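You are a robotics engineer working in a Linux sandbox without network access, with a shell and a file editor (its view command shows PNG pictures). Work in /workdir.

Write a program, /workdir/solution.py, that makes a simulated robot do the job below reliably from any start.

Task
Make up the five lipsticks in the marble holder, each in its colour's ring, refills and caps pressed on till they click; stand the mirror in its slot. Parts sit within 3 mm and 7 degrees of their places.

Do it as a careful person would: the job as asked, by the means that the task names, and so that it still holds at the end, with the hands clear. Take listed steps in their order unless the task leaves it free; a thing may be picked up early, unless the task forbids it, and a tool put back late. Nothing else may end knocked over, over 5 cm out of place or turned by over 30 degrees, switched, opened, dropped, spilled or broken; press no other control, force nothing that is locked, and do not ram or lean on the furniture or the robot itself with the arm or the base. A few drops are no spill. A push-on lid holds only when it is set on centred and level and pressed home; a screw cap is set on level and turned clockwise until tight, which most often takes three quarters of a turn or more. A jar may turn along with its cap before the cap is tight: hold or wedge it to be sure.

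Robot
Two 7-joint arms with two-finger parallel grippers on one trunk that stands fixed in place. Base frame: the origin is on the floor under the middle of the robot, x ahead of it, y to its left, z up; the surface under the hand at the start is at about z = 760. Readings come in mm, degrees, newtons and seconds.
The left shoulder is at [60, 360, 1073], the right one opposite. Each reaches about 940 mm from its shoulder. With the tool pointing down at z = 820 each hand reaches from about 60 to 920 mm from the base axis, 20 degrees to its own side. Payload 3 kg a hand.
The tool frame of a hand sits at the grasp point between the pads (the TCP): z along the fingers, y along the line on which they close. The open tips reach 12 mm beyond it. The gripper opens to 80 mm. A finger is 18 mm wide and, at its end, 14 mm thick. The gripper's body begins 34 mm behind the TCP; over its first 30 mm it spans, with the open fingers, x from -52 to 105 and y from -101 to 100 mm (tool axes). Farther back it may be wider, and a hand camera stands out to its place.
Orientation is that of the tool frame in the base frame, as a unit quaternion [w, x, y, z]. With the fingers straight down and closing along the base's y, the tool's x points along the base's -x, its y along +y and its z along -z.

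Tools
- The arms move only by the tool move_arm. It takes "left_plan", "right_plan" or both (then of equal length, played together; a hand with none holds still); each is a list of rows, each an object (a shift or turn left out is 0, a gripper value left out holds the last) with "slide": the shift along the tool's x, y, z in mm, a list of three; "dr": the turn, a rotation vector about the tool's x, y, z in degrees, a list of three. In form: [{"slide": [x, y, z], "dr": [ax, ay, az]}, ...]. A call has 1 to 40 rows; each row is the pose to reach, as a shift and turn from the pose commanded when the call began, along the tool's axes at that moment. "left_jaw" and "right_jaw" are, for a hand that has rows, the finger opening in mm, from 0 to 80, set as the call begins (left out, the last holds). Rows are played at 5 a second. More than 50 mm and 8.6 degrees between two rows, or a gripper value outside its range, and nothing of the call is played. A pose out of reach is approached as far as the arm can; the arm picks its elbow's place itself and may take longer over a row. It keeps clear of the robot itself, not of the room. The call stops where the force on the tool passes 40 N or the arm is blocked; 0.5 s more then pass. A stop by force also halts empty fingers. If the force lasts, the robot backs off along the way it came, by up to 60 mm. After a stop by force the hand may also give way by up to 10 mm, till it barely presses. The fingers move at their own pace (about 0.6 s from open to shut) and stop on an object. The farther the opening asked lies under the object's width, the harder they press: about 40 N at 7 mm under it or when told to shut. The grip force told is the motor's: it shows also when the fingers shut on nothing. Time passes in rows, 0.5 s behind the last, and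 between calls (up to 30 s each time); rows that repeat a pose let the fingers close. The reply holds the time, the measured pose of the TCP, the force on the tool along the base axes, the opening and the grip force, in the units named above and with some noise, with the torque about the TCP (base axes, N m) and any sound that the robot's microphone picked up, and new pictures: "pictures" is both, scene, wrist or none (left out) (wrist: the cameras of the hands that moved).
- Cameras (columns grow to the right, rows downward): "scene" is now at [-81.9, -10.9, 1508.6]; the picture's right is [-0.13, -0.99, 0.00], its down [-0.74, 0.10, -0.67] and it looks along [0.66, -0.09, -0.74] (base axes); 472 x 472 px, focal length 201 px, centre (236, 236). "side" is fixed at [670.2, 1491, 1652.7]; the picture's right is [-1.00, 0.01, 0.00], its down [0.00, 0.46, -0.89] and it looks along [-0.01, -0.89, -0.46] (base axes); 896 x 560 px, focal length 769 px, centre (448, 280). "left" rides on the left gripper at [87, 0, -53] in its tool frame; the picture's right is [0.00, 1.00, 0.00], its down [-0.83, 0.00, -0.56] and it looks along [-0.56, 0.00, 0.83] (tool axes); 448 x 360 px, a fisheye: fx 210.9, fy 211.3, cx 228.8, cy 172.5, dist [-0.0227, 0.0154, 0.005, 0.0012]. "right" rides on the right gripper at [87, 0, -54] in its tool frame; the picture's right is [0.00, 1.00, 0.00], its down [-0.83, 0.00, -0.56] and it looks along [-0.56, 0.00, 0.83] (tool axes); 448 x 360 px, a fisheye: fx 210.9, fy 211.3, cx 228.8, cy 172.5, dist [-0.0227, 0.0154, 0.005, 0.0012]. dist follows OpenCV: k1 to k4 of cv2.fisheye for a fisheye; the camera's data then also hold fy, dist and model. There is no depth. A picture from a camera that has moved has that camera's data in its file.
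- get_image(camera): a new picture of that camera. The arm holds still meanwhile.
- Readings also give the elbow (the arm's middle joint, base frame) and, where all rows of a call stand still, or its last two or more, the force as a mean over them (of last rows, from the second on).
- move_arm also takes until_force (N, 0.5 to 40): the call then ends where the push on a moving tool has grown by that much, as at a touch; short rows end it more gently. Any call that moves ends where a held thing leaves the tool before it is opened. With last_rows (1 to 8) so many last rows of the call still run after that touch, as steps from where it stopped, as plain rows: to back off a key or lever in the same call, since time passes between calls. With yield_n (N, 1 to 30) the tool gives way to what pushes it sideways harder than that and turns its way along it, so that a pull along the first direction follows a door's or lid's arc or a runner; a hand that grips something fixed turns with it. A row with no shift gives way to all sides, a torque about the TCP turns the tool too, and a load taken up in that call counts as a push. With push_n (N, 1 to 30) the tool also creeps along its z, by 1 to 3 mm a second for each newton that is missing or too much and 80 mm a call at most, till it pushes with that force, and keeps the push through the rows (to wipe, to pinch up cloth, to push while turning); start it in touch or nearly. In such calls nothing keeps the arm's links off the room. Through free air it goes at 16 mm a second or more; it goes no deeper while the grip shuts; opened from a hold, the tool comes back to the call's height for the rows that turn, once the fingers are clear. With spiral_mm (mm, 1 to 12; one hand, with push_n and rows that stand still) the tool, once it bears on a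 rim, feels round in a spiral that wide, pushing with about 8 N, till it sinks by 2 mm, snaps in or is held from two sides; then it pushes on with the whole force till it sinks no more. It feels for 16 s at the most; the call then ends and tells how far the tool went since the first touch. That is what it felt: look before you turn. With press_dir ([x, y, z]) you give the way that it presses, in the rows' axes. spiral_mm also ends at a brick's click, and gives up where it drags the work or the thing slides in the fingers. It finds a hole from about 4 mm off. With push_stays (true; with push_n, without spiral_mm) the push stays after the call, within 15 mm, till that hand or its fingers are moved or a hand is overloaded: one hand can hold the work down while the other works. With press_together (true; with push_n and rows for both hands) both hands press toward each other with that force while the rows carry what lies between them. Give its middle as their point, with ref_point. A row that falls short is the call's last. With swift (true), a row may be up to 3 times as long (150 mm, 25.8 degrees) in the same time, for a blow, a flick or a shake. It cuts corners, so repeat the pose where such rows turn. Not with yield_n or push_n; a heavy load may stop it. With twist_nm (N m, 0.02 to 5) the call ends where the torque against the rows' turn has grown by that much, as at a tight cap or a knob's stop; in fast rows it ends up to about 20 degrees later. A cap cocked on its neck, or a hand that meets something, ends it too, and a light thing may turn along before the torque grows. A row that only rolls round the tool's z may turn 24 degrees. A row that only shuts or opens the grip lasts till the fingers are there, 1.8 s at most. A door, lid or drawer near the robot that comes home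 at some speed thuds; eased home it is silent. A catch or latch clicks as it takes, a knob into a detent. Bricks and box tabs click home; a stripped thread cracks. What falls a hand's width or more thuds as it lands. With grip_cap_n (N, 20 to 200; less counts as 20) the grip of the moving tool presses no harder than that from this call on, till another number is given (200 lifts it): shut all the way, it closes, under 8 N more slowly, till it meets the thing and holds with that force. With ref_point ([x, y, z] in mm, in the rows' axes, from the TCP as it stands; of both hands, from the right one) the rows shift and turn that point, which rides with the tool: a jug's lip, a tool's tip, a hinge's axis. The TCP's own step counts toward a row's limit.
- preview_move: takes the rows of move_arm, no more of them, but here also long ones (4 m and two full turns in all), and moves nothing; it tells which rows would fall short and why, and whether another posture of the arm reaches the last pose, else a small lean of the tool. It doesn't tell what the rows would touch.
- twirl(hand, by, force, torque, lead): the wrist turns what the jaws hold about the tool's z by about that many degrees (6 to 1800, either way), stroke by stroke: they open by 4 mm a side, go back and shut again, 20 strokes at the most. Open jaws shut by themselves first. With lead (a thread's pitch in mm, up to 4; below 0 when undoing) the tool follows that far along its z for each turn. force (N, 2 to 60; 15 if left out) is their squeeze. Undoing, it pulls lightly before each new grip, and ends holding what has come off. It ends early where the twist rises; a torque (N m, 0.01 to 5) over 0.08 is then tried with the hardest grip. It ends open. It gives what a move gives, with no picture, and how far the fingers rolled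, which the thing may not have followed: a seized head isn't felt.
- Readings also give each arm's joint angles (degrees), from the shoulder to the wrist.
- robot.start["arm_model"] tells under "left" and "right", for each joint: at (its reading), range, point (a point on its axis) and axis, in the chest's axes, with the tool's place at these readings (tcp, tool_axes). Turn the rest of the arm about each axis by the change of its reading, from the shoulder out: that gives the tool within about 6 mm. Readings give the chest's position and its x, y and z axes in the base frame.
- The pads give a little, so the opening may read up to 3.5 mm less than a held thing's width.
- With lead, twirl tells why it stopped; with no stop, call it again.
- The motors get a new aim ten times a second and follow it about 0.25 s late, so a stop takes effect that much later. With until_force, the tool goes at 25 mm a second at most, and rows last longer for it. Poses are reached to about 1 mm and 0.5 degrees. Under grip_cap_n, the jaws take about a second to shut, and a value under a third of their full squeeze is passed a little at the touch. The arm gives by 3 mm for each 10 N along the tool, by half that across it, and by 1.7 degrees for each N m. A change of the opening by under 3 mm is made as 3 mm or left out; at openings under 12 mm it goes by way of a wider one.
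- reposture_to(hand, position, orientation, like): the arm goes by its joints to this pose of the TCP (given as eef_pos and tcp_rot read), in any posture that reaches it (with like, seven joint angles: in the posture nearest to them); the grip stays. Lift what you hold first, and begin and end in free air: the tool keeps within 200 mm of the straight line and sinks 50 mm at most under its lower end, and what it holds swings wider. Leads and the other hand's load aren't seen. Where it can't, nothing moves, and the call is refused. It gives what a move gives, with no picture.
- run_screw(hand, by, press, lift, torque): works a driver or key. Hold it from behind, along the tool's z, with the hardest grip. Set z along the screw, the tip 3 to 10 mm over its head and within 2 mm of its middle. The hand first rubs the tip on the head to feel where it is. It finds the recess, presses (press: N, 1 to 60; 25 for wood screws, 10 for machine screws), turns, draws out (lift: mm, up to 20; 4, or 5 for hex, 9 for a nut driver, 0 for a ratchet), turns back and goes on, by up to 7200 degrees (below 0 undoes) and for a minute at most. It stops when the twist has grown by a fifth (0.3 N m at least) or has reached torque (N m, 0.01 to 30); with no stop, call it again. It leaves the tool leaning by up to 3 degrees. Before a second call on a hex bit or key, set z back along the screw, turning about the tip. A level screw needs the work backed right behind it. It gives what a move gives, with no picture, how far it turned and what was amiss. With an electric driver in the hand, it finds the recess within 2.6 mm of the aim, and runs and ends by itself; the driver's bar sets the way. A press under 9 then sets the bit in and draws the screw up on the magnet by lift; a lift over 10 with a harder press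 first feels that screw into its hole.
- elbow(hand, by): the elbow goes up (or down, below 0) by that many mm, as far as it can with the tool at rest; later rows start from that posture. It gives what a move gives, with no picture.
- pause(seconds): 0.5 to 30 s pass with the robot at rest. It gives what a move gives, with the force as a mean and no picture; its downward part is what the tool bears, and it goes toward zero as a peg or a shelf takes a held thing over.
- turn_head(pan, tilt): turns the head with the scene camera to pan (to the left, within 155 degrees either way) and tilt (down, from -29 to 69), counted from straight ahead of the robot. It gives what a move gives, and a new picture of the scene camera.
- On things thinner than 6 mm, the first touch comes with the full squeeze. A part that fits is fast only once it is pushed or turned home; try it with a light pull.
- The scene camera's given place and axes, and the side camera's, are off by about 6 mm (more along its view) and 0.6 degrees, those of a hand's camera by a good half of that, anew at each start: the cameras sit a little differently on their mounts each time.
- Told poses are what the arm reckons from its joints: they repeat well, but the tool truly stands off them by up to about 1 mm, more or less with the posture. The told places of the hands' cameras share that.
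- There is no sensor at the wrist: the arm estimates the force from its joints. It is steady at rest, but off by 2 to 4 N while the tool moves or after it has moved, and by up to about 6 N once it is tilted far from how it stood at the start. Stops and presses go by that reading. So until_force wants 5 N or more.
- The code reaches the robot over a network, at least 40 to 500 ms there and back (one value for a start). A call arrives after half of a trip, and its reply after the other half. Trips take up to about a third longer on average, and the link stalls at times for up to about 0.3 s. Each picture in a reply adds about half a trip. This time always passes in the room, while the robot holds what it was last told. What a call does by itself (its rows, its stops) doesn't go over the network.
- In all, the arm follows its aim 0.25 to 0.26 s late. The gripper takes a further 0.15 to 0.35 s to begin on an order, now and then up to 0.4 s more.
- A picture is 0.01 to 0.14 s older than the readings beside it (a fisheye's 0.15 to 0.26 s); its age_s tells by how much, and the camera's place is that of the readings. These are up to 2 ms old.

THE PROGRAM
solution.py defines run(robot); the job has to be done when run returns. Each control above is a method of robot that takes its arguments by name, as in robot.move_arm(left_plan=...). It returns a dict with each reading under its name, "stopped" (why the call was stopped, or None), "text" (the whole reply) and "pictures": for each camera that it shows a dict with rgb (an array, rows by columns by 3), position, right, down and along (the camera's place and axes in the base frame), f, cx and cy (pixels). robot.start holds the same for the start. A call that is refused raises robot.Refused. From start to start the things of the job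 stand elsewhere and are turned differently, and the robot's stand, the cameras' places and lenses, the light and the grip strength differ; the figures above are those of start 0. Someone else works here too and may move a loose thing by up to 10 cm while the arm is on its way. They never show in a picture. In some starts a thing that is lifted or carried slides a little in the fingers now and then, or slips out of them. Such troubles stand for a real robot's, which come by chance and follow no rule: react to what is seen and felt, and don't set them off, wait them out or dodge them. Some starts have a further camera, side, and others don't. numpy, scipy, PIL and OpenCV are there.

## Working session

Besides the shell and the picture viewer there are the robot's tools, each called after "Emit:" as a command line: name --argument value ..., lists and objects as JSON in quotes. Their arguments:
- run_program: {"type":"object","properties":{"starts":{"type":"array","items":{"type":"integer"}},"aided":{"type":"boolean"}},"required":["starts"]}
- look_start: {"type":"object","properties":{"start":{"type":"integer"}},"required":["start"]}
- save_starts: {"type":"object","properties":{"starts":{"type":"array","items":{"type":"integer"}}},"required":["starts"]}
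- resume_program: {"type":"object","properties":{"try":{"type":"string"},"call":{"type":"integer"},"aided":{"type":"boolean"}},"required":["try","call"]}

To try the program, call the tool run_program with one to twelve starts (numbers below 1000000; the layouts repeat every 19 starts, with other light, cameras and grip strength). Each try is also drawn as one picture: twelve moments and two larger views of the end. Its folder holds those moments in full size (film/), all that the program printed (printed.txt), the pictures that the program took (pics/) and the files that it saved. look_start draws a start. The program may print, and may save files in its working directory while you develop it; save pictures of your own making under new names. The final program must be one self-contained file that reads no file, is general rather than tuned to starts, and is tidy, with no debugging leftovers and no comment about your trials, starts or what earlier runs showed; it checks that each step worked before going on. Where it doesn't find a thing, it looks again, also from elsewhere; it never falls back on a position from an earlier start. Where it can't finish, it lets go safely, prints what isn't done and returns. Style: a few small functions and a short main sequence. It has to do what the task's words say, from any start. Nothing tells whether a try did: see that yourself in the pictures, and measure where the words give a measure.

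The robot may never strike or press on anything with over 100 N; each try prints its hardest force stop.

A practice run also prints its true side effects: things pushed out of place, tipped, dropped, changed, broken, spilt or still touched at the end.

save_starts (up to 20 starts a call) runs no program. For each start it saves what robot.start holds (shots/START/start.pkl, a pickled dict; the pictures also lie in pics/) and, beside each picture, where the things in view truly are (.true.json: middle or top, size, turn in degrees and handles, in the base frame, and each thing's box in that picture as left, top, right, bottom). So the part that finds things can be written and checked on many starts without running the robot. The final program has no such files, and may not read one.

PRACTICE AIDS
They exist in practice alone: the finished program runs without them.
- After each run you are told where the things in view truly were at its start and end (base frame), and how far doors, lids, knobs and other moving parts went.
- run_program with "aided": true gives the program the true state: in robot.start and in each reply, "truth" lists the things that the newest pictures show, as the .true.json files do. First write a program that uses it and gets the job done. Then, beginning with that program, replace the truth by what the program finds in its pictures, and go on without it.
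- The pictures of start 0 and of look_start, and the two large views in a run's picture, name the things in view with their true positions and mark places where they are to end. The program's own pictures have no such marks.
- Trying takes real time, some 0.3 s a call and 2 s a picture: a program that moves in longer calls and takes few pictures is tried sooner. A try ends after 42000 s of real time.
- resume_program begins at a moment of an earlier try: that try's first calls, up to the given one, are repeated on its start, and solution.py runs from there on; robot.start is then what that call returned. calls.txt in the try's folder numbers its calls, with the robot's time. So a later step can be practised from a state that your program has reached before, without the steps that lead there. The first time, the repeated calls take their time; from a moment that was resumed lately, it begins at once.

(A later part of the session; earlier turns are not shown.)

```bash
cd /workdir && ls && cat run.sh && wc -l src/*.py && cat src/a_base.py src/b_view.py
```

```text
__pycache__
build.sh
col.py
collect.py
data
dev_restore.py
dev_tail.py
ed.py
geo.py
harness.py
lg.sh
lg2.py
lg3.py
lib0.py
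mk_surveys.py
mos.py
pics
run.sh
runs
sheet.py
shots
sol.py
solution.py
src
src_old1
src_old2
src_old3
src_old4
src_old5
start0
sv.py
t_all.py
t_cal.py
t_case.py
t_dump.py
t_edge.py
t_f.py
t_flat.py
t_flip.py
t_gold.py
t_hand.py
t_hard.py
t_held.py
t_hm.py
t_hm2.py
t_hm3.py
t_hm4.py
t_hs.py
t_hull.py
t_m4.py
t_map.py
t_map2.py
t_map3.py
t_mask.py
t_mem.py
t_met.py
t_mir.py
t_mir2.py
t_over.py
t_parts.py
t_pics.py
t_plan.py
t_push.py
t_refit.py
t_resnap.py
t_scene.py
t_show.py
t_sight.py
t_snap.py
t_snap2.py
t_stack.py
t_stands.py
t_stats.py
t_stuck.py
t_taps.py
t_taps2.py
t_tray.py
t_x.py
tmp_main.py
truth.py
v
#!/bin/sh
cd /workdir && cat src/*.py > sol.py && printf '\n\ndef dbg(*a): pass\nSTATE = {}\n' >> sol.py && cat src/*.py ${1:-/dev/null} dev_tail.py > solution.py && python3 -c "import sol"
   99 src/a_base.py
  107 src/b_view.py
   98 src/c_holder.py
  348 src/d_things.py
  181 src/e_scene.py
  171 src/f_arm.py
  333 src/g_plan.py
  207 src/h_survey.py
  434 src/i_job.py
 1978 total
"""Make up five lipsticks in the marble holder and stand the mirror in its slot.

Everything is found with the two wrist cameras, which are first calibrated on the
holder's rings. Standing parts go straight to the holder. A lying part is lifted by
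its lower end and passed to the other hand, which takes it along its axis.
Lengths are in mm, angles in degrees, forces in N; a part's axis points from its
lower to its upper end.
"""
import contextlib
import copy
import itertools
from dataclasses import dataclass, replace

import cv2
import numpy as np
from scipy import ndimage
from scipy.optimize import least_squares, linear_sum_assignment
from scipy.spatial.transform import Rotation

UP = np.array([0.0, 0.0, 1.0])
TABLE, TRAY_FLOOR, TRAY_RIM, HOLE_FLOOR, HOLDER_TOP = 760.0, 765.0, 771.5, 768.0, 786.0

# In the order of the rings, with log(R/G) and log(B/G) of each paint.
COLOURS = {"red": (0.85, 0.03), "pink": (0.53, 0.2), "orange": (0.56, -0.38),
           "purple": (0.44, 0.42), "brown": (0.33, -0.16)}
WOOD = (0.11, -0.165)
# Each kind of part as a stack of cylinders: from, to, radius, is gold.
PROFILES = {"case": [(0, 30, 11, False), (30, 41, 8.25, True)],
            "refill": [(0, 9, 5.25, True), (9, 28, 8.2, True), (28, 43, 6, False), (43, 46, 4, False)],
            "cap": [(0, 5, 11, True), (5, 54, 11, False)]}
SEATS = {"case": HOLE_FLOOR, "refill": 799.0, "cap": 798.0}  # the height of each part's lower end when it is home
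CELL = 2.0
RING_PITCH, RING_ROW, SLOT_ROW = 44.0, -10.0, 30.5


class Trouble(Exception):
    """A step went wrong; the scene needs a new look."""


# ---------------------------------------------------------------- geometry

def unit(v):
    v = np.asarray(v, float)
    return v / (np.linalg.norm(v, axis=-1, keepdims=True) + 1e-12)


def heading(angle):
    """The level unit vector at this angle from the base's x."""
    a = np.radians(angle)
    return np.stack([np.cos(a), np.sin(a), np.zeros_like(a)], -1)


def bearing(v):
    return np.degrees(np.arctan2(v[1], v[0]))


def turn(vector):
    return Rotation.from_rotvec(vector, degrees=True).as_matrix()


def at_height(point, z):
    return np.array([point[0], point[1], z], float)


def at_level(points, z):
    return points * [1, 1, 0] + z * UP


def ramp(x, low, high):
    return np.clip((x - low) / (high - low), 0, 1)


def beyond(a, b):
    """The distance to a solid's corner, from the distances beyond its two faces (below nil: inside it)."""
    return np.hypot(np.maximum(a, 0), np.maximum(b, 0)) + np.minimum(np.maximum(a, b), 0)


def grid(*ranges):
    return np.stack(np.meshgrid(*ranges, indexing="ij"), -1)


def place(pose, local):
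    """Points of a level thing's own frame in the base frame; pose is x, y, angle (or rows of them)."""
    pose, local = np.asarray(pose, float)[..., None, :3], np.asarray(local, float)
    along, across = heading(pose[..., 2]), heading(pose[..., 2] + 90)
    return pose * [1, 1, 0] + local[..., :1] * along + local[..., 1:2] * across + local[..., 2:] * UP


def refine(score, start, spread, rounds=10, count=40):
    """Climb score, which rates rows of parameters, by the cross-entropy method."""
    rng = np.random.default_rng(0)
    best, shape = np.array(start, float), np.diag(np.asarray(spread, float))
    for _ in range(rounds):
        draws = rng.standard_normal((count // 2, len(best)))
        draws = np.vstack([draws, -draws])
        elite = draws[np.argsort(-score(best + draws @ shape))[:count // 5]]
        best = best + elite.mean(0) @ shape
        shape = np.linalg.cholesky(0.25 * np.eye(len(best)) + 0.6 * elite.T @ elite / len(elite)).T @ shape
    return best, float(score(best[None])[0])


# ---------------------------------------------------------------- pictures

MIDDLE = np.s_[40:220:3, 110:340:3]


class Eye:
    """What is learnt about one wrist camera: how it sits on its mount and how it sees white."""

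    def __init__(self):
        self.mount = np.zeros(6)
        self.white = None
        self.rays = None

    def pixel_rays(self, picture):
        if self.rays is None:
            rows, columns = np.indices(picture["rgb"].shape[:2])
            x, y = (columns - picture["cx"]) / picture["f"], (rows - picture["cy"]) / picture["fy"]
            angle = radius = np.hypot(x, y) + 1e-9
            for _ in range(8):
                angle = radius / fisheye_gain(angle, picture["dist"])
            self.rays = np.dstack([x * np.sin(angle) / radius, y * np.sin(angle) / radius, np.cos(angle)])
        return self.rays


def fisheye_gain(angle, k):
    a = angle * angle
    return 1 + a * (k[0] + a * (k[1] + a * (k[2] + a * k[3])))


class View:
    """One wrist picture: its camera, and maps from 0 to 1 of what each pixel looks like."""

    def __init__(self, picture, eye, opening):
        self.picture, self.eye, self.maps = picture, eye, {}
        self.aim(eye.mount)
        logs = np.log(cv2.GaussianBlur(picture["rgb"].astype(np.float32), (0, 0), 0.7) + 4)
        self.light = self.maps["light"] = logs.mean(2) - np.median(logs[MIDDLE])
        self.chroma = logs[..., [0, 2]] - logs[..., [1]]
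        self.white = np.median(self.chroma[MIDDLE], (0, 1)) - WOOD if eye.white is None else eye.white
        self.chroma -= self.white
        # Nil on marble, tray and wood alike, high on every paint and below nil on gold.
        self.tint = self.chroma[..., 0] + 0.6 * self.chroma[..., 1]
        self.tint -= np.median(self.tint[MIDDLE])
        self.valid = self.clear_of_hand(opening)
        self.free = self.valid.copy()

    def aim(self, mount):
        told = np.array([self.picture[k] for k in ("right", "down", "along")], float)
        self.origin = np.array(self.picture["position"], float) + mount[:3] @ told
        self.axes = turn(mount[3:]) @ told

    def clear_of_hand(self, opening):
        """The pixels that show neither the lens's rim nor the hand itself."""
        rays = self.eye.pixel_rays(self.picture)
        back, side, ahead = rays @ [0, 0.83, 0.56], abs(rays[..., 0]), rays @ [0, -0.56, 0.83]
        finger = (ahead < 0.9 * back) & (side * 78 > (opening / 2 - 4) * back) & (side * 78 < (opening / 2 + 34) * back)
        return ((rays[..., 2] > 0.48) & (ahead > 0.3 * back) & ~finger).astype(np.float32)

    def project(self, points):
        q = (points - self.origin) @ self.axes.T
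        radius = np.hypot(q[..., 0], q[..., 1]) + 1e-9
        angle = np.minimum(np.arctan2(radius, q[..., 2]), 1.5)
        scale = angle * fisheye_gain(angle, self.picture["dist"]) / radius
        return (self.picture["f"] * scale * q[..., 0] + self.picture["cx"],
                self.picture["fy"] * scale * q[..., 1] + self.picture["cy"])

    def sample(self, image, points):
        """The image's values where these points show; nil outside it."""
        x, y = (a.reshape(-1, a.shape[-1]).astype(np.float32) for a in self.project(points))
        return cv2.remap(image, x, y, cv2.INTER_LINEAR).reshape(points.shape[:-1] + image.shape[2:])

    def merit(self, points):
        """How much this view tells of things at these points; from straight above, upright walls look pale."""
        distance = np.linalg.norm(points - self.origin, axis=-1)
        slant = np.linalg.norm((points - self.origin)[..., :2], axis=-1) / distance
        return (200 / distance) ** 4 * (0.05 + ramp(slant, 0.25, 0.5))

    def looks(self, name):
        """The map for a paint's colour, for 'gold', 'grey' or 'light'."""
        if name not in self.maps:
            yellow = WOOD[1] - self.chroma[..., 1]
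            if name == "grey":
                found = ramp(yellow / WOOD[1], 0.2, 0.8) * ramp(abs(self.tint), 0.2, 0.1)
            elif name == "gold":
                found = ramp(yellow - 0.5 * self.tint, 0.04, 0.22) * ramp(self.tint, 0.2, 0.05)
            else:
                u, v = COLOURS[name]
                found = ramp(self.tint / (u + 0.6 * v), 0.12, 0.55) * ramp(abs(self.hue() - bearing((u, v))), 24, 13)
            self.maps[name] = cv2.morphologyEx(found.astype(np.float32), cv2.MORPH_CLOSE, np.ones((3, 3)))
        return self.maps[name]

    def blend(self, colour):
        """The map for what is neither this paint nor gold alone, but may be both, or a part's dark hollow."""
        if ("blend", colour) not in self.maps:
            hue = np.degrees(np.arctan2(self.chroma[..., 1], self.chroma[..., 0]))
            mixed = ramp(self.tint, 0.04, 0.12) * ramp(hue - bearing(COLOURS[colour]), 12, 2) * ramp(hue, -80, -65)
            self.maps["blend", colour] = np.maximum(mixed, ramp(-self.light, 0.7, 1.1))
        return self.maps["blend", colour]

    def hue(self):
        """The hue of the paint at or beside each pixel."""
        if "hue" not in self.maps:
            mean = cv2.GaussianBlur(self.chroma * np.maximum(self.tint, 0)[..., None] ** 3, (0, 0), 1.5)
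            self.maps["hue"] = np.degrees(np.arctan2(mean[..., 1], mean[..., 0]))
        return self.maps["hue"]
```

```bash
cd /workdir && cat src/c_holder.py src/d_things.py
```

```text
# ---------------------------------------------------------------- the holder

RINGS = np.array([[(i - 2) * RING_PITCH, RING_ROW, HOLDER_TOP] for i in range(5)])
CIRCLE = heading(np.arange(0, 360, 10.0))


def ring_score(view, colour, centres):
    """How well a ring of this colour shows around each of these centres, up to 1."""
    def circle(image, radius):
        return view.sample(image, centres[..., None, :] + radius * CIRCLE)
    paint = view.looks(colour) * view.valid
    return (circle(paint, 16.8) - circle(paint, 19.2)).mean(-1) / 2 + \
        (circle(paint, 15.7) - circle(paint, 21.5)).mean(-1) / 2


def search_holder(views):
    """The holder's pose anywhere in front of the robot, and how well its rings show there."""
    cells = grid(np.arange(280, 860, 2.0), np.arange(-340, 300, 2.0), [HOLDER_TOP])[:, :, 0]
    radius = np.linalg.norm(grid(*[np.arange(-24, 25, 2.0)] * 2), axis=-1)
    ring, around = abs(radius - 15.7) < 2.5, abs(radius - 22) < 2
    kernel = ring / ring.sum() - around / around.sum()
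    maps = [np.max([cv2.filter2D(v.sample(v.looks(colour) * v.valid, cells), -1, kernel) for v in views], 0)
            for colour in COLOURS]
    best = (-1, None)
    for angle in range(0, 360, 2):
        shifts = np.round(place([0, 0, angle], RINGS)[:, :2] / 2).astype(int)
        total = sum(np.roll(np.minimum(m, 0.6), -shift, (0, 1)) for m, shift in zip(maps, shifts)) / 3
        cell = np.unravel_index(total.argmax(), total.shape)
        best = max(best, (total[cell], [*cells[cell][:2], angle]), key=lambda b: b[0])
    return np.array(best[1]), best[0]


def sight_rings(view, holder, reach):
    """The rings that show in a view: their numbers and the points at which they seem to lie."""
    seen = {}
    for i, (colour, centre) in enumerate(zip(COLOURS, place(holder, RINGS))):
        if view.sample(view.valid, centre + 20 * CIRCLE).min() > 0.5:
            tries = centre + grid(*[np.arange(-reach, reach + 0.1, 1.5)] * 2, [0]).reshape(-1, 3)
            point, score = refine(lambda points: ring_score(view, colour, points * [1, 1, 0] + HOLDER_TOP * UP),
                                  tries[ring_score(view, colour, tries).argmax()], [0.8, 0.8, 1], 7, 30)
            if score > 0.35:
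                seen[i] = at_height(point, HOLDER_TOP)
    return seen


def fit_holder(views, holder):
    """Refine the holder's pose on as much of its rings as shows. Gives the pose and a score up to 1."""
    def rings(poses, radius):
        return np.moveaxis(place(poses, (RINGS[:, None] + radius * CIRCLE).reshape(-1, 3)).reshape(-1, 5, len(CIRCLE), 3), 1, 0)

    def score(poses, inner, outer):
        total = 0
        for view, weight in zip(views, weights):
            for colour, on, off, w in zip(COLOURS, rings(poses, inner), rings(poses, outer), weight):
                total = total + (view.sample(view.looks(colour), on) - view.sample(view.looks(colour), off)) @ w[0]
        return total / (np.sum(weights) + 10)
    for inner, outer, spread in ((15.7, 21.5, 2.5), (16.6, 19.4, 0.6)):
        weights = [view.sample(view.free, rings(holder, 15)) * view.sample(view.free, rings(holder, 21)) for view in views]
        holder, _ = refine(lambda poses: score(poses, inner, outer), holder, [spread, spread, spread / 2], 8, 30)
    return holder, score(holder[None], 15.7, 21.5)[0]


def parts_in_ring(view, colour, ring):
    """How many parts of a lipstick stand in a ring, from the paint and gold on the side that faces the camera."""
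    facing = unit(at_level(view.origin - ring, 0))

    def share(name, radius, low, high):
        skin = grid([radius], [-3, 0, 3], np.arange(low, high, 1.0)).reshape(-1, 3)
        return view.sample(view.looks(name), place([*ring[:2], bearing(facing)], skin)).mean()
    if share(colour, 6, 829, 838) > 0.35:
        return 3 if share(colour, 9, 812, 824) > share("gold", 9, 812, 824) else 2
    return int(share("gold", 8, 800, 830) + share(colour, 11, 792, 801) > 0.4)


def marble_white(views, holder):
    marble = place(holder, grid(np.arange(-105, 106, 5.0), [14, 18, 22], [HOLDER_TOP]).reshape(-1, 3))
    return np.median(np.vstack([v.white + v.sample(v.chroma, marble)[v.sample(v.valid, marble) > 0.9]
                                for v in views]), 0)


def calibrate(eye, views, holder):
    """Fit the camera's mount to rings seen from several sides. Gives the holder's pose and the misfit."""
    sights = [(view, i, np.array(view.project(point))) for view in views
              for i, point in sight_rings(view, holder, 9).items()]
    if len(sights) < 10:
        return holder, np.inf

    def errors(x):
        for view in views:
            view.aim(x[:6])
        rings = place(x[6:], RINGS)
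        return np.concatenate([view.project(rings[i]) - pixel for view, i, pixel in sights]
                              + [x[:6] / [15, 15, 15, 2, 2, 2]])
    fit = least_squares(errors, [*eye.mount, *holder], loss="soft_l1", f_scale=0.4)
    eye.mount = fit.x[:6]
    return fit.x[6:], np.sqrt(np.mean(errors(fit.x) ** 2))


# ---------------------------------------------------------------- trays and mirror

TRAY_HALF, TRAY_CORNER = np.array([90.0, 124.0]), 15.0
MIRROR_HALF, MIRROR_HEIGHT, MIRROR_GRIP = 40.0, 85.0, 72.0
STAND_TOP, MIRROR_STAND_TOP = 774.0, 781.0


def depth_in(pose, points, half=TRAY_HALF, corner=TRAY_CORNER):
    """How far these points lie inside a rounded oblong, by default a tray's outline (below nil: outside)."""
    offset = points - at_height(pose, 0)
    x, y = (abs(offset @ heading(pose[2] + 90 * i)) - half[i] + corner for i in (0, 1))
    return corner - beyond(x, y)


def fit_tray(views, tray, spread):
    """Fit a tray's outline, grey within and wood without. Gives its pose and a score up to 1."""
    rim = [(sx * TRAY_HALF[0], y, sx, 0) for sx in (-1, 1) for y in np.arange(-105, 106, 7)] + \
          [(x, sy * TRAY_HALF[1], 0, sy) for sy in (-1, 1) for x in np.arange(-70, 71, 7)]
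    rim = np.array(rim, float)
    spots, outward = np.c_[rim[:, :2], np.zeros(len(rim))], np.c_[rim[:, 2:], np.zeros(len(rim))]

    def score(poses, gap):
        total = weights = 0
        for view in views:
            sight = view.origin - place(tray, spots)
            wall_shows = np.sum(sight * place([0, 0, tray[2]], outward), 1) > 0
            edge = spots + np.where(wall_shows, TABLE, TRAY_RIM)[:, None] * UP
            weight = view.sample(view.valid, place(tray, edge)) * (200 / np.linalg.norm(sight, axis=1)) ** 4
            inner, outer = (view.sample(view.looks("grey"), place(poses, edge + k * gap * outward)) for k in (-1, 1))
            total, weights = total + (inner - outer) @ weight, weights + weight.sum()
        return total / (weights + 1e-6)
    for gap in (max(spread, 2), 1.2):
        tray, _ = refine(lambda poses: score(poses, gap), tray, [gap, gap, gap / 2], 7, 30)
    return tray, score(tray[None], 3)[0]


def mosaic(views, name, cells):
    """The mean of a map over the views that show each cell, the better views counting more."""
    total = weights = 0
    for view in views:
        weight = view.sample(view.free, cells) * view.merit(cells)
        total, weights = total + weight * view.sample(view.looks(name), cells), weights + weight
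    return (total / (weights + 0.02)).astype(np.float32)


def best_matches(image, cells, kernel, angles, count):
    """The poses at which a turned kernel matches an image best, no two of them close together."""
    matches = np.array([cv2.filter2D(image, -1, kernel(a), borderType=cv2.BORDER_CONSTANT) for a in angles])
    best = matches.max(0)
    peaks = np.argwhere(best == ndimage.maximum_filter(best, 9))
    peaks = peaks[np.argsort(-best[tuple(peaks.T)])[:count]]
    return [np.array([*cells[i, j, :2], angles[matches[:, i, j].argmax()]]) for i, j in peaks]


def search_tray(views, cells):
    def kernel(angle):
        depth = depth_in([0, 0, angle], grid(*[np.arange(-160, 161, CELL)] * 2, [0])[:, :, 0])
        inner, outer = (depth > 0) & (depth < 12), (depth < 0) & (depth > -12)
        return inner / inner.sum() - outer / outer.sum()
    guesses = best_matches(mosaic(views, "grey", at_level(cells, TRAY_FLOOR)), cells, kernel, range(-90, 90, 4), 3)
    return max((fit_tray(views, pose, 4) for pose in guesses), key=lambda fit: fit[1])


def search_stands(views, tray):
    """The small empty rings that are fixed on a tray, in its own frame."""
    local = grid(np.arange(-76, 77, 1.0), np.arange(-110, 111, 1.0), [STAND_TOP])[:, :, 0]
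    radius = np.linalg.norm(grid(*[np.arange(-9, 10)] * 2), axis=-1)
    ring, hole = abs(radius - 7.2) < 1, radius < 4
    cells = place(tray, local)
    match = cv2.filter2D(mosaic(views, "light", cells), -1, ring / ring.sum() - hole / hole.sum())
    match *= ndimage.uniform_filter(mosaic(views, "grey", cells), 15)
    return local[(match == ndimage.maximum_filter(match, 21)) & (match > 0.35)]


def on_mirror(poses, local):
    """Points counted from a mirror's foot in the base frame; its pose is x, y, angle, the foot's height and its roll."""
    poses = np.asarray(poses, float)
    top = MIRROR_HEIGHT * UP
    rolled = (local - top) @ turn(poses[..., 4:] * [0, 1, 0]) + top
    return place(poses, rolled + poses[..., None, 3:4] * UP)


def mirror_edges():
    """Points along the mirror's top and sides, and for each the way out of the mirror."""
    top = [(x, 0, MIRROR_HEIGHT, 0, 0, 1) for x in np.arange(-38, 39, 4)]
    sides = [(k * MIRROR_HALF, 0, z, k, 0, 0) for k in (-1, 1) for z in np.arange(24, 84, 5)]
    return np.hsplit(np.array(top + sides, float), 2)


def mirror_score(views, poses):
    """How well the gold frame and the ends of its top show for these poses, up to 1."""
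    edges, outward = mirror_edges()
    ends = np.repeat([[-37, 0, MIRROR_HEIGHT], [37, 0, MIRROR_HEIGHT]], 5, 0)
    local = np.vstack([edges - [0.7, 0, 2.8] * outward, ends - 2.8 * UP])
    along = np.vstack([np.cross(outward, [0, 1, 0]), 0 * ends + [0, 1, 0]])
    spots, total, weights = on_mirror(poses, local), 0, 0
    tangent = on_mirror(poses, local + along) - spots
    for view in views:
        sight = spots - view.origin
        across = unit(np.cross(sight, tangent))
        weight = view.sample(view.valid, spots) * (200 / np.linalg.norm(sight.mean((0, 1)))) ** 2
        on, beside = (sum(view.sample(view.looks("gold"), spots + k * across) for k in shifts) for shifts in ((-1.5, 0, 1.5), (-5, 5)))
        total, weights = total + (weight * (on / 3 - beside / 2)).sum(-1), weights + weight.sum(-1)
    return total / (weights + 5)


def fit_mirror(views, mirror, spread=(2.5, 2.5, 1.5, 0, 0)):
    return refine(lambda poses: mirror_score(views, poses), mirror, spread, 10, 40)


def search_mirror(views, cells, foot):
    """The best fits of an upright mirror, found by its top edge, each with its score."""
    def kernel(angle):
        window = grid(*[np.arange(-48, 49, CELL)] * 2, [0])[:, :, 0]
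        along, across = abs(window @ heading(angle)), abs(window @ heading(angle + 90))
        edge, beside = (along < MIRROR_HALF) & (across < 2.5), (along < MIRROR_HALF + 7) & (across < 9)
        return edge / edge.sum() - beside / beside.sum()
    gold = mosaic(views, "gold", at_level(cells, foot + MIRROR_HEIGHT))
    return [fit_mirror(views, [*pose, foot, 0]) for pose in best_matches(gold, cells, kernel, range(0, 180, 5), 5)]


def fit_crooked(views, mirror):
    """The best fit of a mirror that sits on one corner near this pose."""
    guesses = [mirror + [*(shift * heading(mirror[2]))[:2], 0, 0.7 * abs(roll), roll]
               for roll in (-14, -7, 7, 14) for shift in (-8, 0, 8)]
    return max((fit_mirror(views, guess, (3, 3, 1.5, 3, 3)) for guess in guesses), key=lambda fit: fit[1])


def hide(view, corners):
    """Leave out the pixels within the outline of these points."""
    if (corners - view.origin).dot(view.axes[2]).min() > 0:
        hull = cv2.convexHull(np.round(np.stack(view.project(corners), -1)).astype(np.int32))
        cv2.fillConvexPoly(view.free, hull, 0)


def mirror_outline(mirror):
    return on_mirror(mirror, grid([-41.5, 41.5], [-3.5, 3.5], [0, MIRROR_HEIGHT + 1.5]).reshape(-1, 3))


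# ---------------------------------------------------------------- lipstick parts

@dataclass(eq=False)
class Part:
    kind: str
    colour: str
    centre: np.ndarray
    axis: np.ndarray
    gain: float = 0.0
    quality: float = 0.0
    chroma: np.ndarray = None

    def __str__(self):
        return f"{self.colour} {self.kind}"

    @property
    def length(self):
        return PROFILES[self.kind][-1][1]

    @property
    def radius(self):
        return max(piece[2] for piece in PROFILES[self.kind])

    def point(self, s):
        """The point of the axis that lies s above the lower end."""
        return self.centre + np.multiply.outer(np.asarray(s, float) - self.length / 2, self.axis)

    def carried(self, old, new):
        """The part as it rides along from one pose (position, axes) to another."""
        rotation = new[1] @ old[1].T
        return replace(self, centre=new[0] + rotation @ (self.centre - old[0]), axis=rotation @ self.axis)

    def gap(self, points):
        """The distance of these points from the part."""
        offset = points - self.point(0)
        along = offset @ self.axis
        side = np.sqrt(np.maximum((offset * offset).sum(-1) - along * along, 0))
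        return np.min([beyond(side - radius, abs(along - (low + high) / 2) - (high - low) / 2)
                       for low, high, radius, _ in PROFILES[self.kind]], 0)


def half_height(kind, rise):
    """How far a part reaches below its centre when its axis has this upward share."""
    length, level = PROFILES[kind][-1][1], np.sqrt(np.maximum(1 - rise ** 2, 0))
    return np.max([(length / 2 - s) * rise + radius * level
                   for low, high, radius, _ in PROFILES[kind] for s in (low, high)], 0)


def floor_at(trays, points):
    return TABLE + (TRAY_FLOOR - TABLE) * np.any([depth_in(tray, points) > 0 for tray in trays], 0)


class Patch:
    """The pixels around a point in the best views, on which guesses at a part are rated."""

    def __init__(self, views, colour, centre, step, reach=36, most=4, least=0.4):
        columns = []
        views = [v for v in views if v.sample(v.free, centre + 14 * CIRCLE).mean() >= least]
        for view in sorted(views, key=lambda v: -v.merit(centre))[:most]:
            size = np.linalg.norm(view.origin - centre) / view.picture["f"]
            stride, (x, y), half = max(1, round(step / size)), view.project(centre), 1.25 * reach / size
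            box = np.s_[max(int(y - half), 0):int(y + half):stride, max(int(x - half), 0):int(x + half):stride]
            rays = view.eye.rays[box] @ view.axes
            keep = (np.linalg.norm(np.cross(rays, centre - view.origin), axis=-1) < reach) & (view.free[box] > 0)
            maps = [image[box][keep] for image in (view.chroma, view.looks(colour), view.looks("gold"), view.blend(colour))]
            same = [*(view.origin - centre), stride ** 2 * size / min(len(views), most)]
            columns.append(np.column_stack([rays[keep], np.tile(same, (keep.sum(), 1)), *maps]))
        data = np.vstack(columns or [np.zeros((0, 12))]).astype(np.float32)
        self.centre, self.blur = centre, np.float32(step)
        self.rays, self.origins, self.weight, self.chroma = data[:, :3], data[:, 3:6], data[:, 6], data[:, 7:9]
        self.paint, self.gold, blend = data[:, 9:].T
        self.worth = [self.weight * (2 * np.maximum(share, 0.6 * blend) - 0.9) for share in (self.paint, self.gold)]

    def cover(self, kind, centres, axes, grown=0):
        """For each guess and pixel, how much of the pixel shows the part's paint and how much its gold."""
        rays, origins, length = self.rays, self.origins, PROFILES[kind][-1][1]
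        axes = axes.astype(np.float32)
        base = (centres - self.centre - axes * length / 2).astype(np.float32)
        cos = axes @ rays.T
        sin = np.sqrt(1.000001 - np.minimum(cos * cos, 1))
        side = abs(np.cross(base, axes) @ rays.T - axes @ np.cross(rays, origins).T) / sin
        along = ((base @ rays.T - (origins * rays).sum(1)) * cos
                 - (base * axes).sum(1)[:, None] + axes @ origins.T) / sin
        inside = {False: -99, True: -99}
        for low, high, radius, is_gold in PROFILES[kind]:
            bulge = np.sqrt(np.maximum((radius + grown) ** 2 - side * side, 0)) * abs(cos)
            ends = bulge + ((high - low) / 2 + grown) * sin - abs(along - (high + low) / 2 * sin)
            inside[is_gold] = np.maximum(inside[is_gold], np.minimum(radius + grown - side, ends))
        paint, gold = (np.clip(0.5 + inside[k] / self.blur, 0, 1) for k in (False, True))
        both, gold_in_front = np.maximum(paint + gold - 1, 0), (cos > 0) == PROFILES[kind][0][3]
        return paint - both * gold_in_front, gold - both * ~gold_in_front

    def gain(self, kind, centres, axes):
        """The area that looks as each guess would have it, less the area that doesn't."""
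        paint, gold = self.cover(kind, centres, axes)
        return paint @ self.worth[0] + gold @ self.worth[1]

    def shares(self, part):
        """How much of the part's paint and of its gold shows in place, and how much paint shows around it."""
        pose = part.kind, part.centre[None], part.axis[None]
        paint, gold = (share[0] * self.weight for share in self.cover(*pose))
        around = (sum(self.cover(*pose, 6)) - sum(self.cover(*pose, 3)))[0] * self.weight
        return [share @ seen / (share.sum() + 10) for share, seen in ((paint, self.paint), (gold, self.gold), (around, self.paint))]

    def rated(self, part):
        """The part with its gain, and with a quality up to 1."""
        paint, gold, around = self.shares(part)
        quality = np.sqrt(paint * max(gold, 0.3 * (part.kind == "cap"))) - around
        return replace(part, gain=float(self.gain(part.kind, part.centre[None], part.axis[None])[0]), quality=float(quality))

    def fit_resting(self, part, trays, spread, rounds=7):
        """Refine a guess that stands upright or lies flat."""
        def poses(rows):
            axes = heading(rows[:, 2]) if abs(part.axis[2]) < 0.7 else np.sign(part.axis[2]) * UP + 0 * rows
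            return rows * [1, 1, 0] + (floor + half_height(part.kind, axes[:, 2]))[:, None] * UP, axes
        floor = floor_at(trays, part.centre)
        row, _ = refine(lambda rows: self.gain(part.kind, *poses(rows)), [*part.centre[:2], bearing(part.axis)],
                        [spread, spread, 3 * spread], rounds, 24)
        centres, axes = poses(row[None])
        return self.rated(replace(part, centre=centres[0], axis=axes[0]))

    def fit_free(self, part, shifts, tilts, spread=2):
        """Refine a guess by shifting it along some directions and tilting it toward others."""
        def poses(rows):
            return part.centre + rows[:, :len(shifts)] @ shifts, unit(20 * part.axis + rows[:, len(shifts):] @ tilts)
        start = np.zeros(len(shifts) + len(tilts))
        row, _ = refine(lambda rows: self.gain(part.kind, *poses(rows)), start, start + spread, 10, 36)
        centres, axes = poses(row[None])
        return self.rated(replace(part, centre=centres[0], axis=axes[0]))

    def fit(self, part, trays):
        """Refine a guess: upright or flat, unless it clearly leans on something; a cap either way round."""
        guesses = [part] + [replace(part, centre=part.centre + 4 * part.axis, axis=-part.axis)] * (part.kind == "cap")
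        resting = max((self.fit_resting(guess, trays, 1.3) for guess in guesses), key=lambda fit: fit.gain)
        free = self.fit_free(resting, np.eye(3), np.eye(3))
        low = free.centre[2] - half_height(free.kind, free.axis[2])
        leans = 0.2 < abs(free.axis[2]) < 0.97 and abs(low - 763) < 7 and free.gain > 1.2 * resting.gain
        part = free if leans else resting
        return replace(part, chroma=self.paint_chroma(part))

    def guess(self, kind, colour, seed, trays):
        """The best rough pose, lying or standing, that puts the part's paint near the seed."""
        length = PROFILES[kind][-1][1]
        painted = np.array([piece[:2] for piece in PROFILES[kind] if not piece[3]])
        shifts = length / 2 - np.linspace(painted.min() + 7, painted.max() - 7, 3)
        level = np.repeat(heading(np.arange(0, 360, 20.0)), 3, 0)
        axes = np.vstack([level, np.repeat([UP, -UP if kind == "cap" else UP], 25, 0)])
        offsets = np.vstack([level * np.tile(shifts, 18)[:, None],
                             np.tile(grid(*[np.arange(-8, 9, 4)] * 2, [0]).reshape(-1, 3), (2, 1))])
        centres = at_height(seed, floor_at(trays, seed)) + offsets + half_height(kind, axes[:, 2])[:, None] * UP
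        gains = self.gain(kind, centres, axes)
        return Part(kind, colour, centres[gains.argmax()], axes[gains.argmax()], gains.max())

    def paint_chroma(self, part):
        """The chroma of the reddest fifth of the part's paint, which mirrors its surroundings least."""
        paint = self.cover(part.kind, part.centre[None], part.axis[None], -1)[0][0] * self.paint > 0.5
        chroma = self.chroma[paint] if paint.any() else np.zeros((1, 2))
        return np.median(chroma[chroma[:, 0] >= np.percentile(chroma[:, 0], 80)], 0)


def outline(part, margin=0.5):
    """Points on the rims of a part's cylinders, a set for each cylinder."""
    a = unit(np.cross(part.axis, [0.6, 0.48, 0.64]))
    circle = CIRCLE[::3, :1] * a + CIRCLE[::3, 1:2] * np.cross(part.axis, a)
    return [np.vstack([part.point(s) + (radius + margin) * circle for s in (low - margin, high + margin)])
            for low, high, radius, _ in PROFILES[part.kind]]


def hide_part(views, part, margin=0.5):
    for view, points in itertools.product(views, outline(part, margin)):
        hide(view, points)


def paint_seeds(views, colour, cells, wanted):
    """Where in the wanted cells the views agree on a blob of this paint."""
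    for z in (773, 800):
        paint = ndimage.gaussian_filter(mosaic(views, colour, at_level(cells, z)), 5.5 / CELL)
        peaks = (paint == ndimage.maximum_filter(paint, 11)) & (paint > (0.15 if z == 773 else 0.27)) & wanted
        yield from at_level(cells, z)[peaks]


def detect(views, colour, seed, trays):
    """The part that best explains a blob of paint, or None."""
    patch = Patch(views, colour, seed, 2.6, 46)
    guesses = [patch.guess(kind, colour, seed, trays) for kind in PROFILES]
    least = max(0.4 * max(g.gain for g in guesses), 25)
    part = max((patch.fit_resting(g, trays, 2.5, 6) for g in guesses if g.gain > least),
               key=lambda p: p.gain, default=None)
    return part if part and part.quality > 0.15 else None


def find_parts(views, cells, wanted, trays):
    """All parts in the wanted cells that the views still show, clearest first."""
    found = []
    for _ in range(3):
        guesses = [detect(views, colour, seed, trays) for colour in COLOURS
                   for seed in paint_seeds(views, colour, cells, wanted)]
        before = len(found)
        for guess in sorted(filter(None, guesses), key=lambda g: -g.gain * g.quality):
            if Patch(views, guess.colour, guess.centre, 2.6).rated(guess).gain > 0.6 * guess.gain:
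                part = Patch(views, guess.colour, guess.centre, 1.5, most=5).fit(guess, trays)
                if part.quality > 0.25:
                    found.append(part)
                    hide_part(views, part)
        if len(found) == before:
            break
    return found
```

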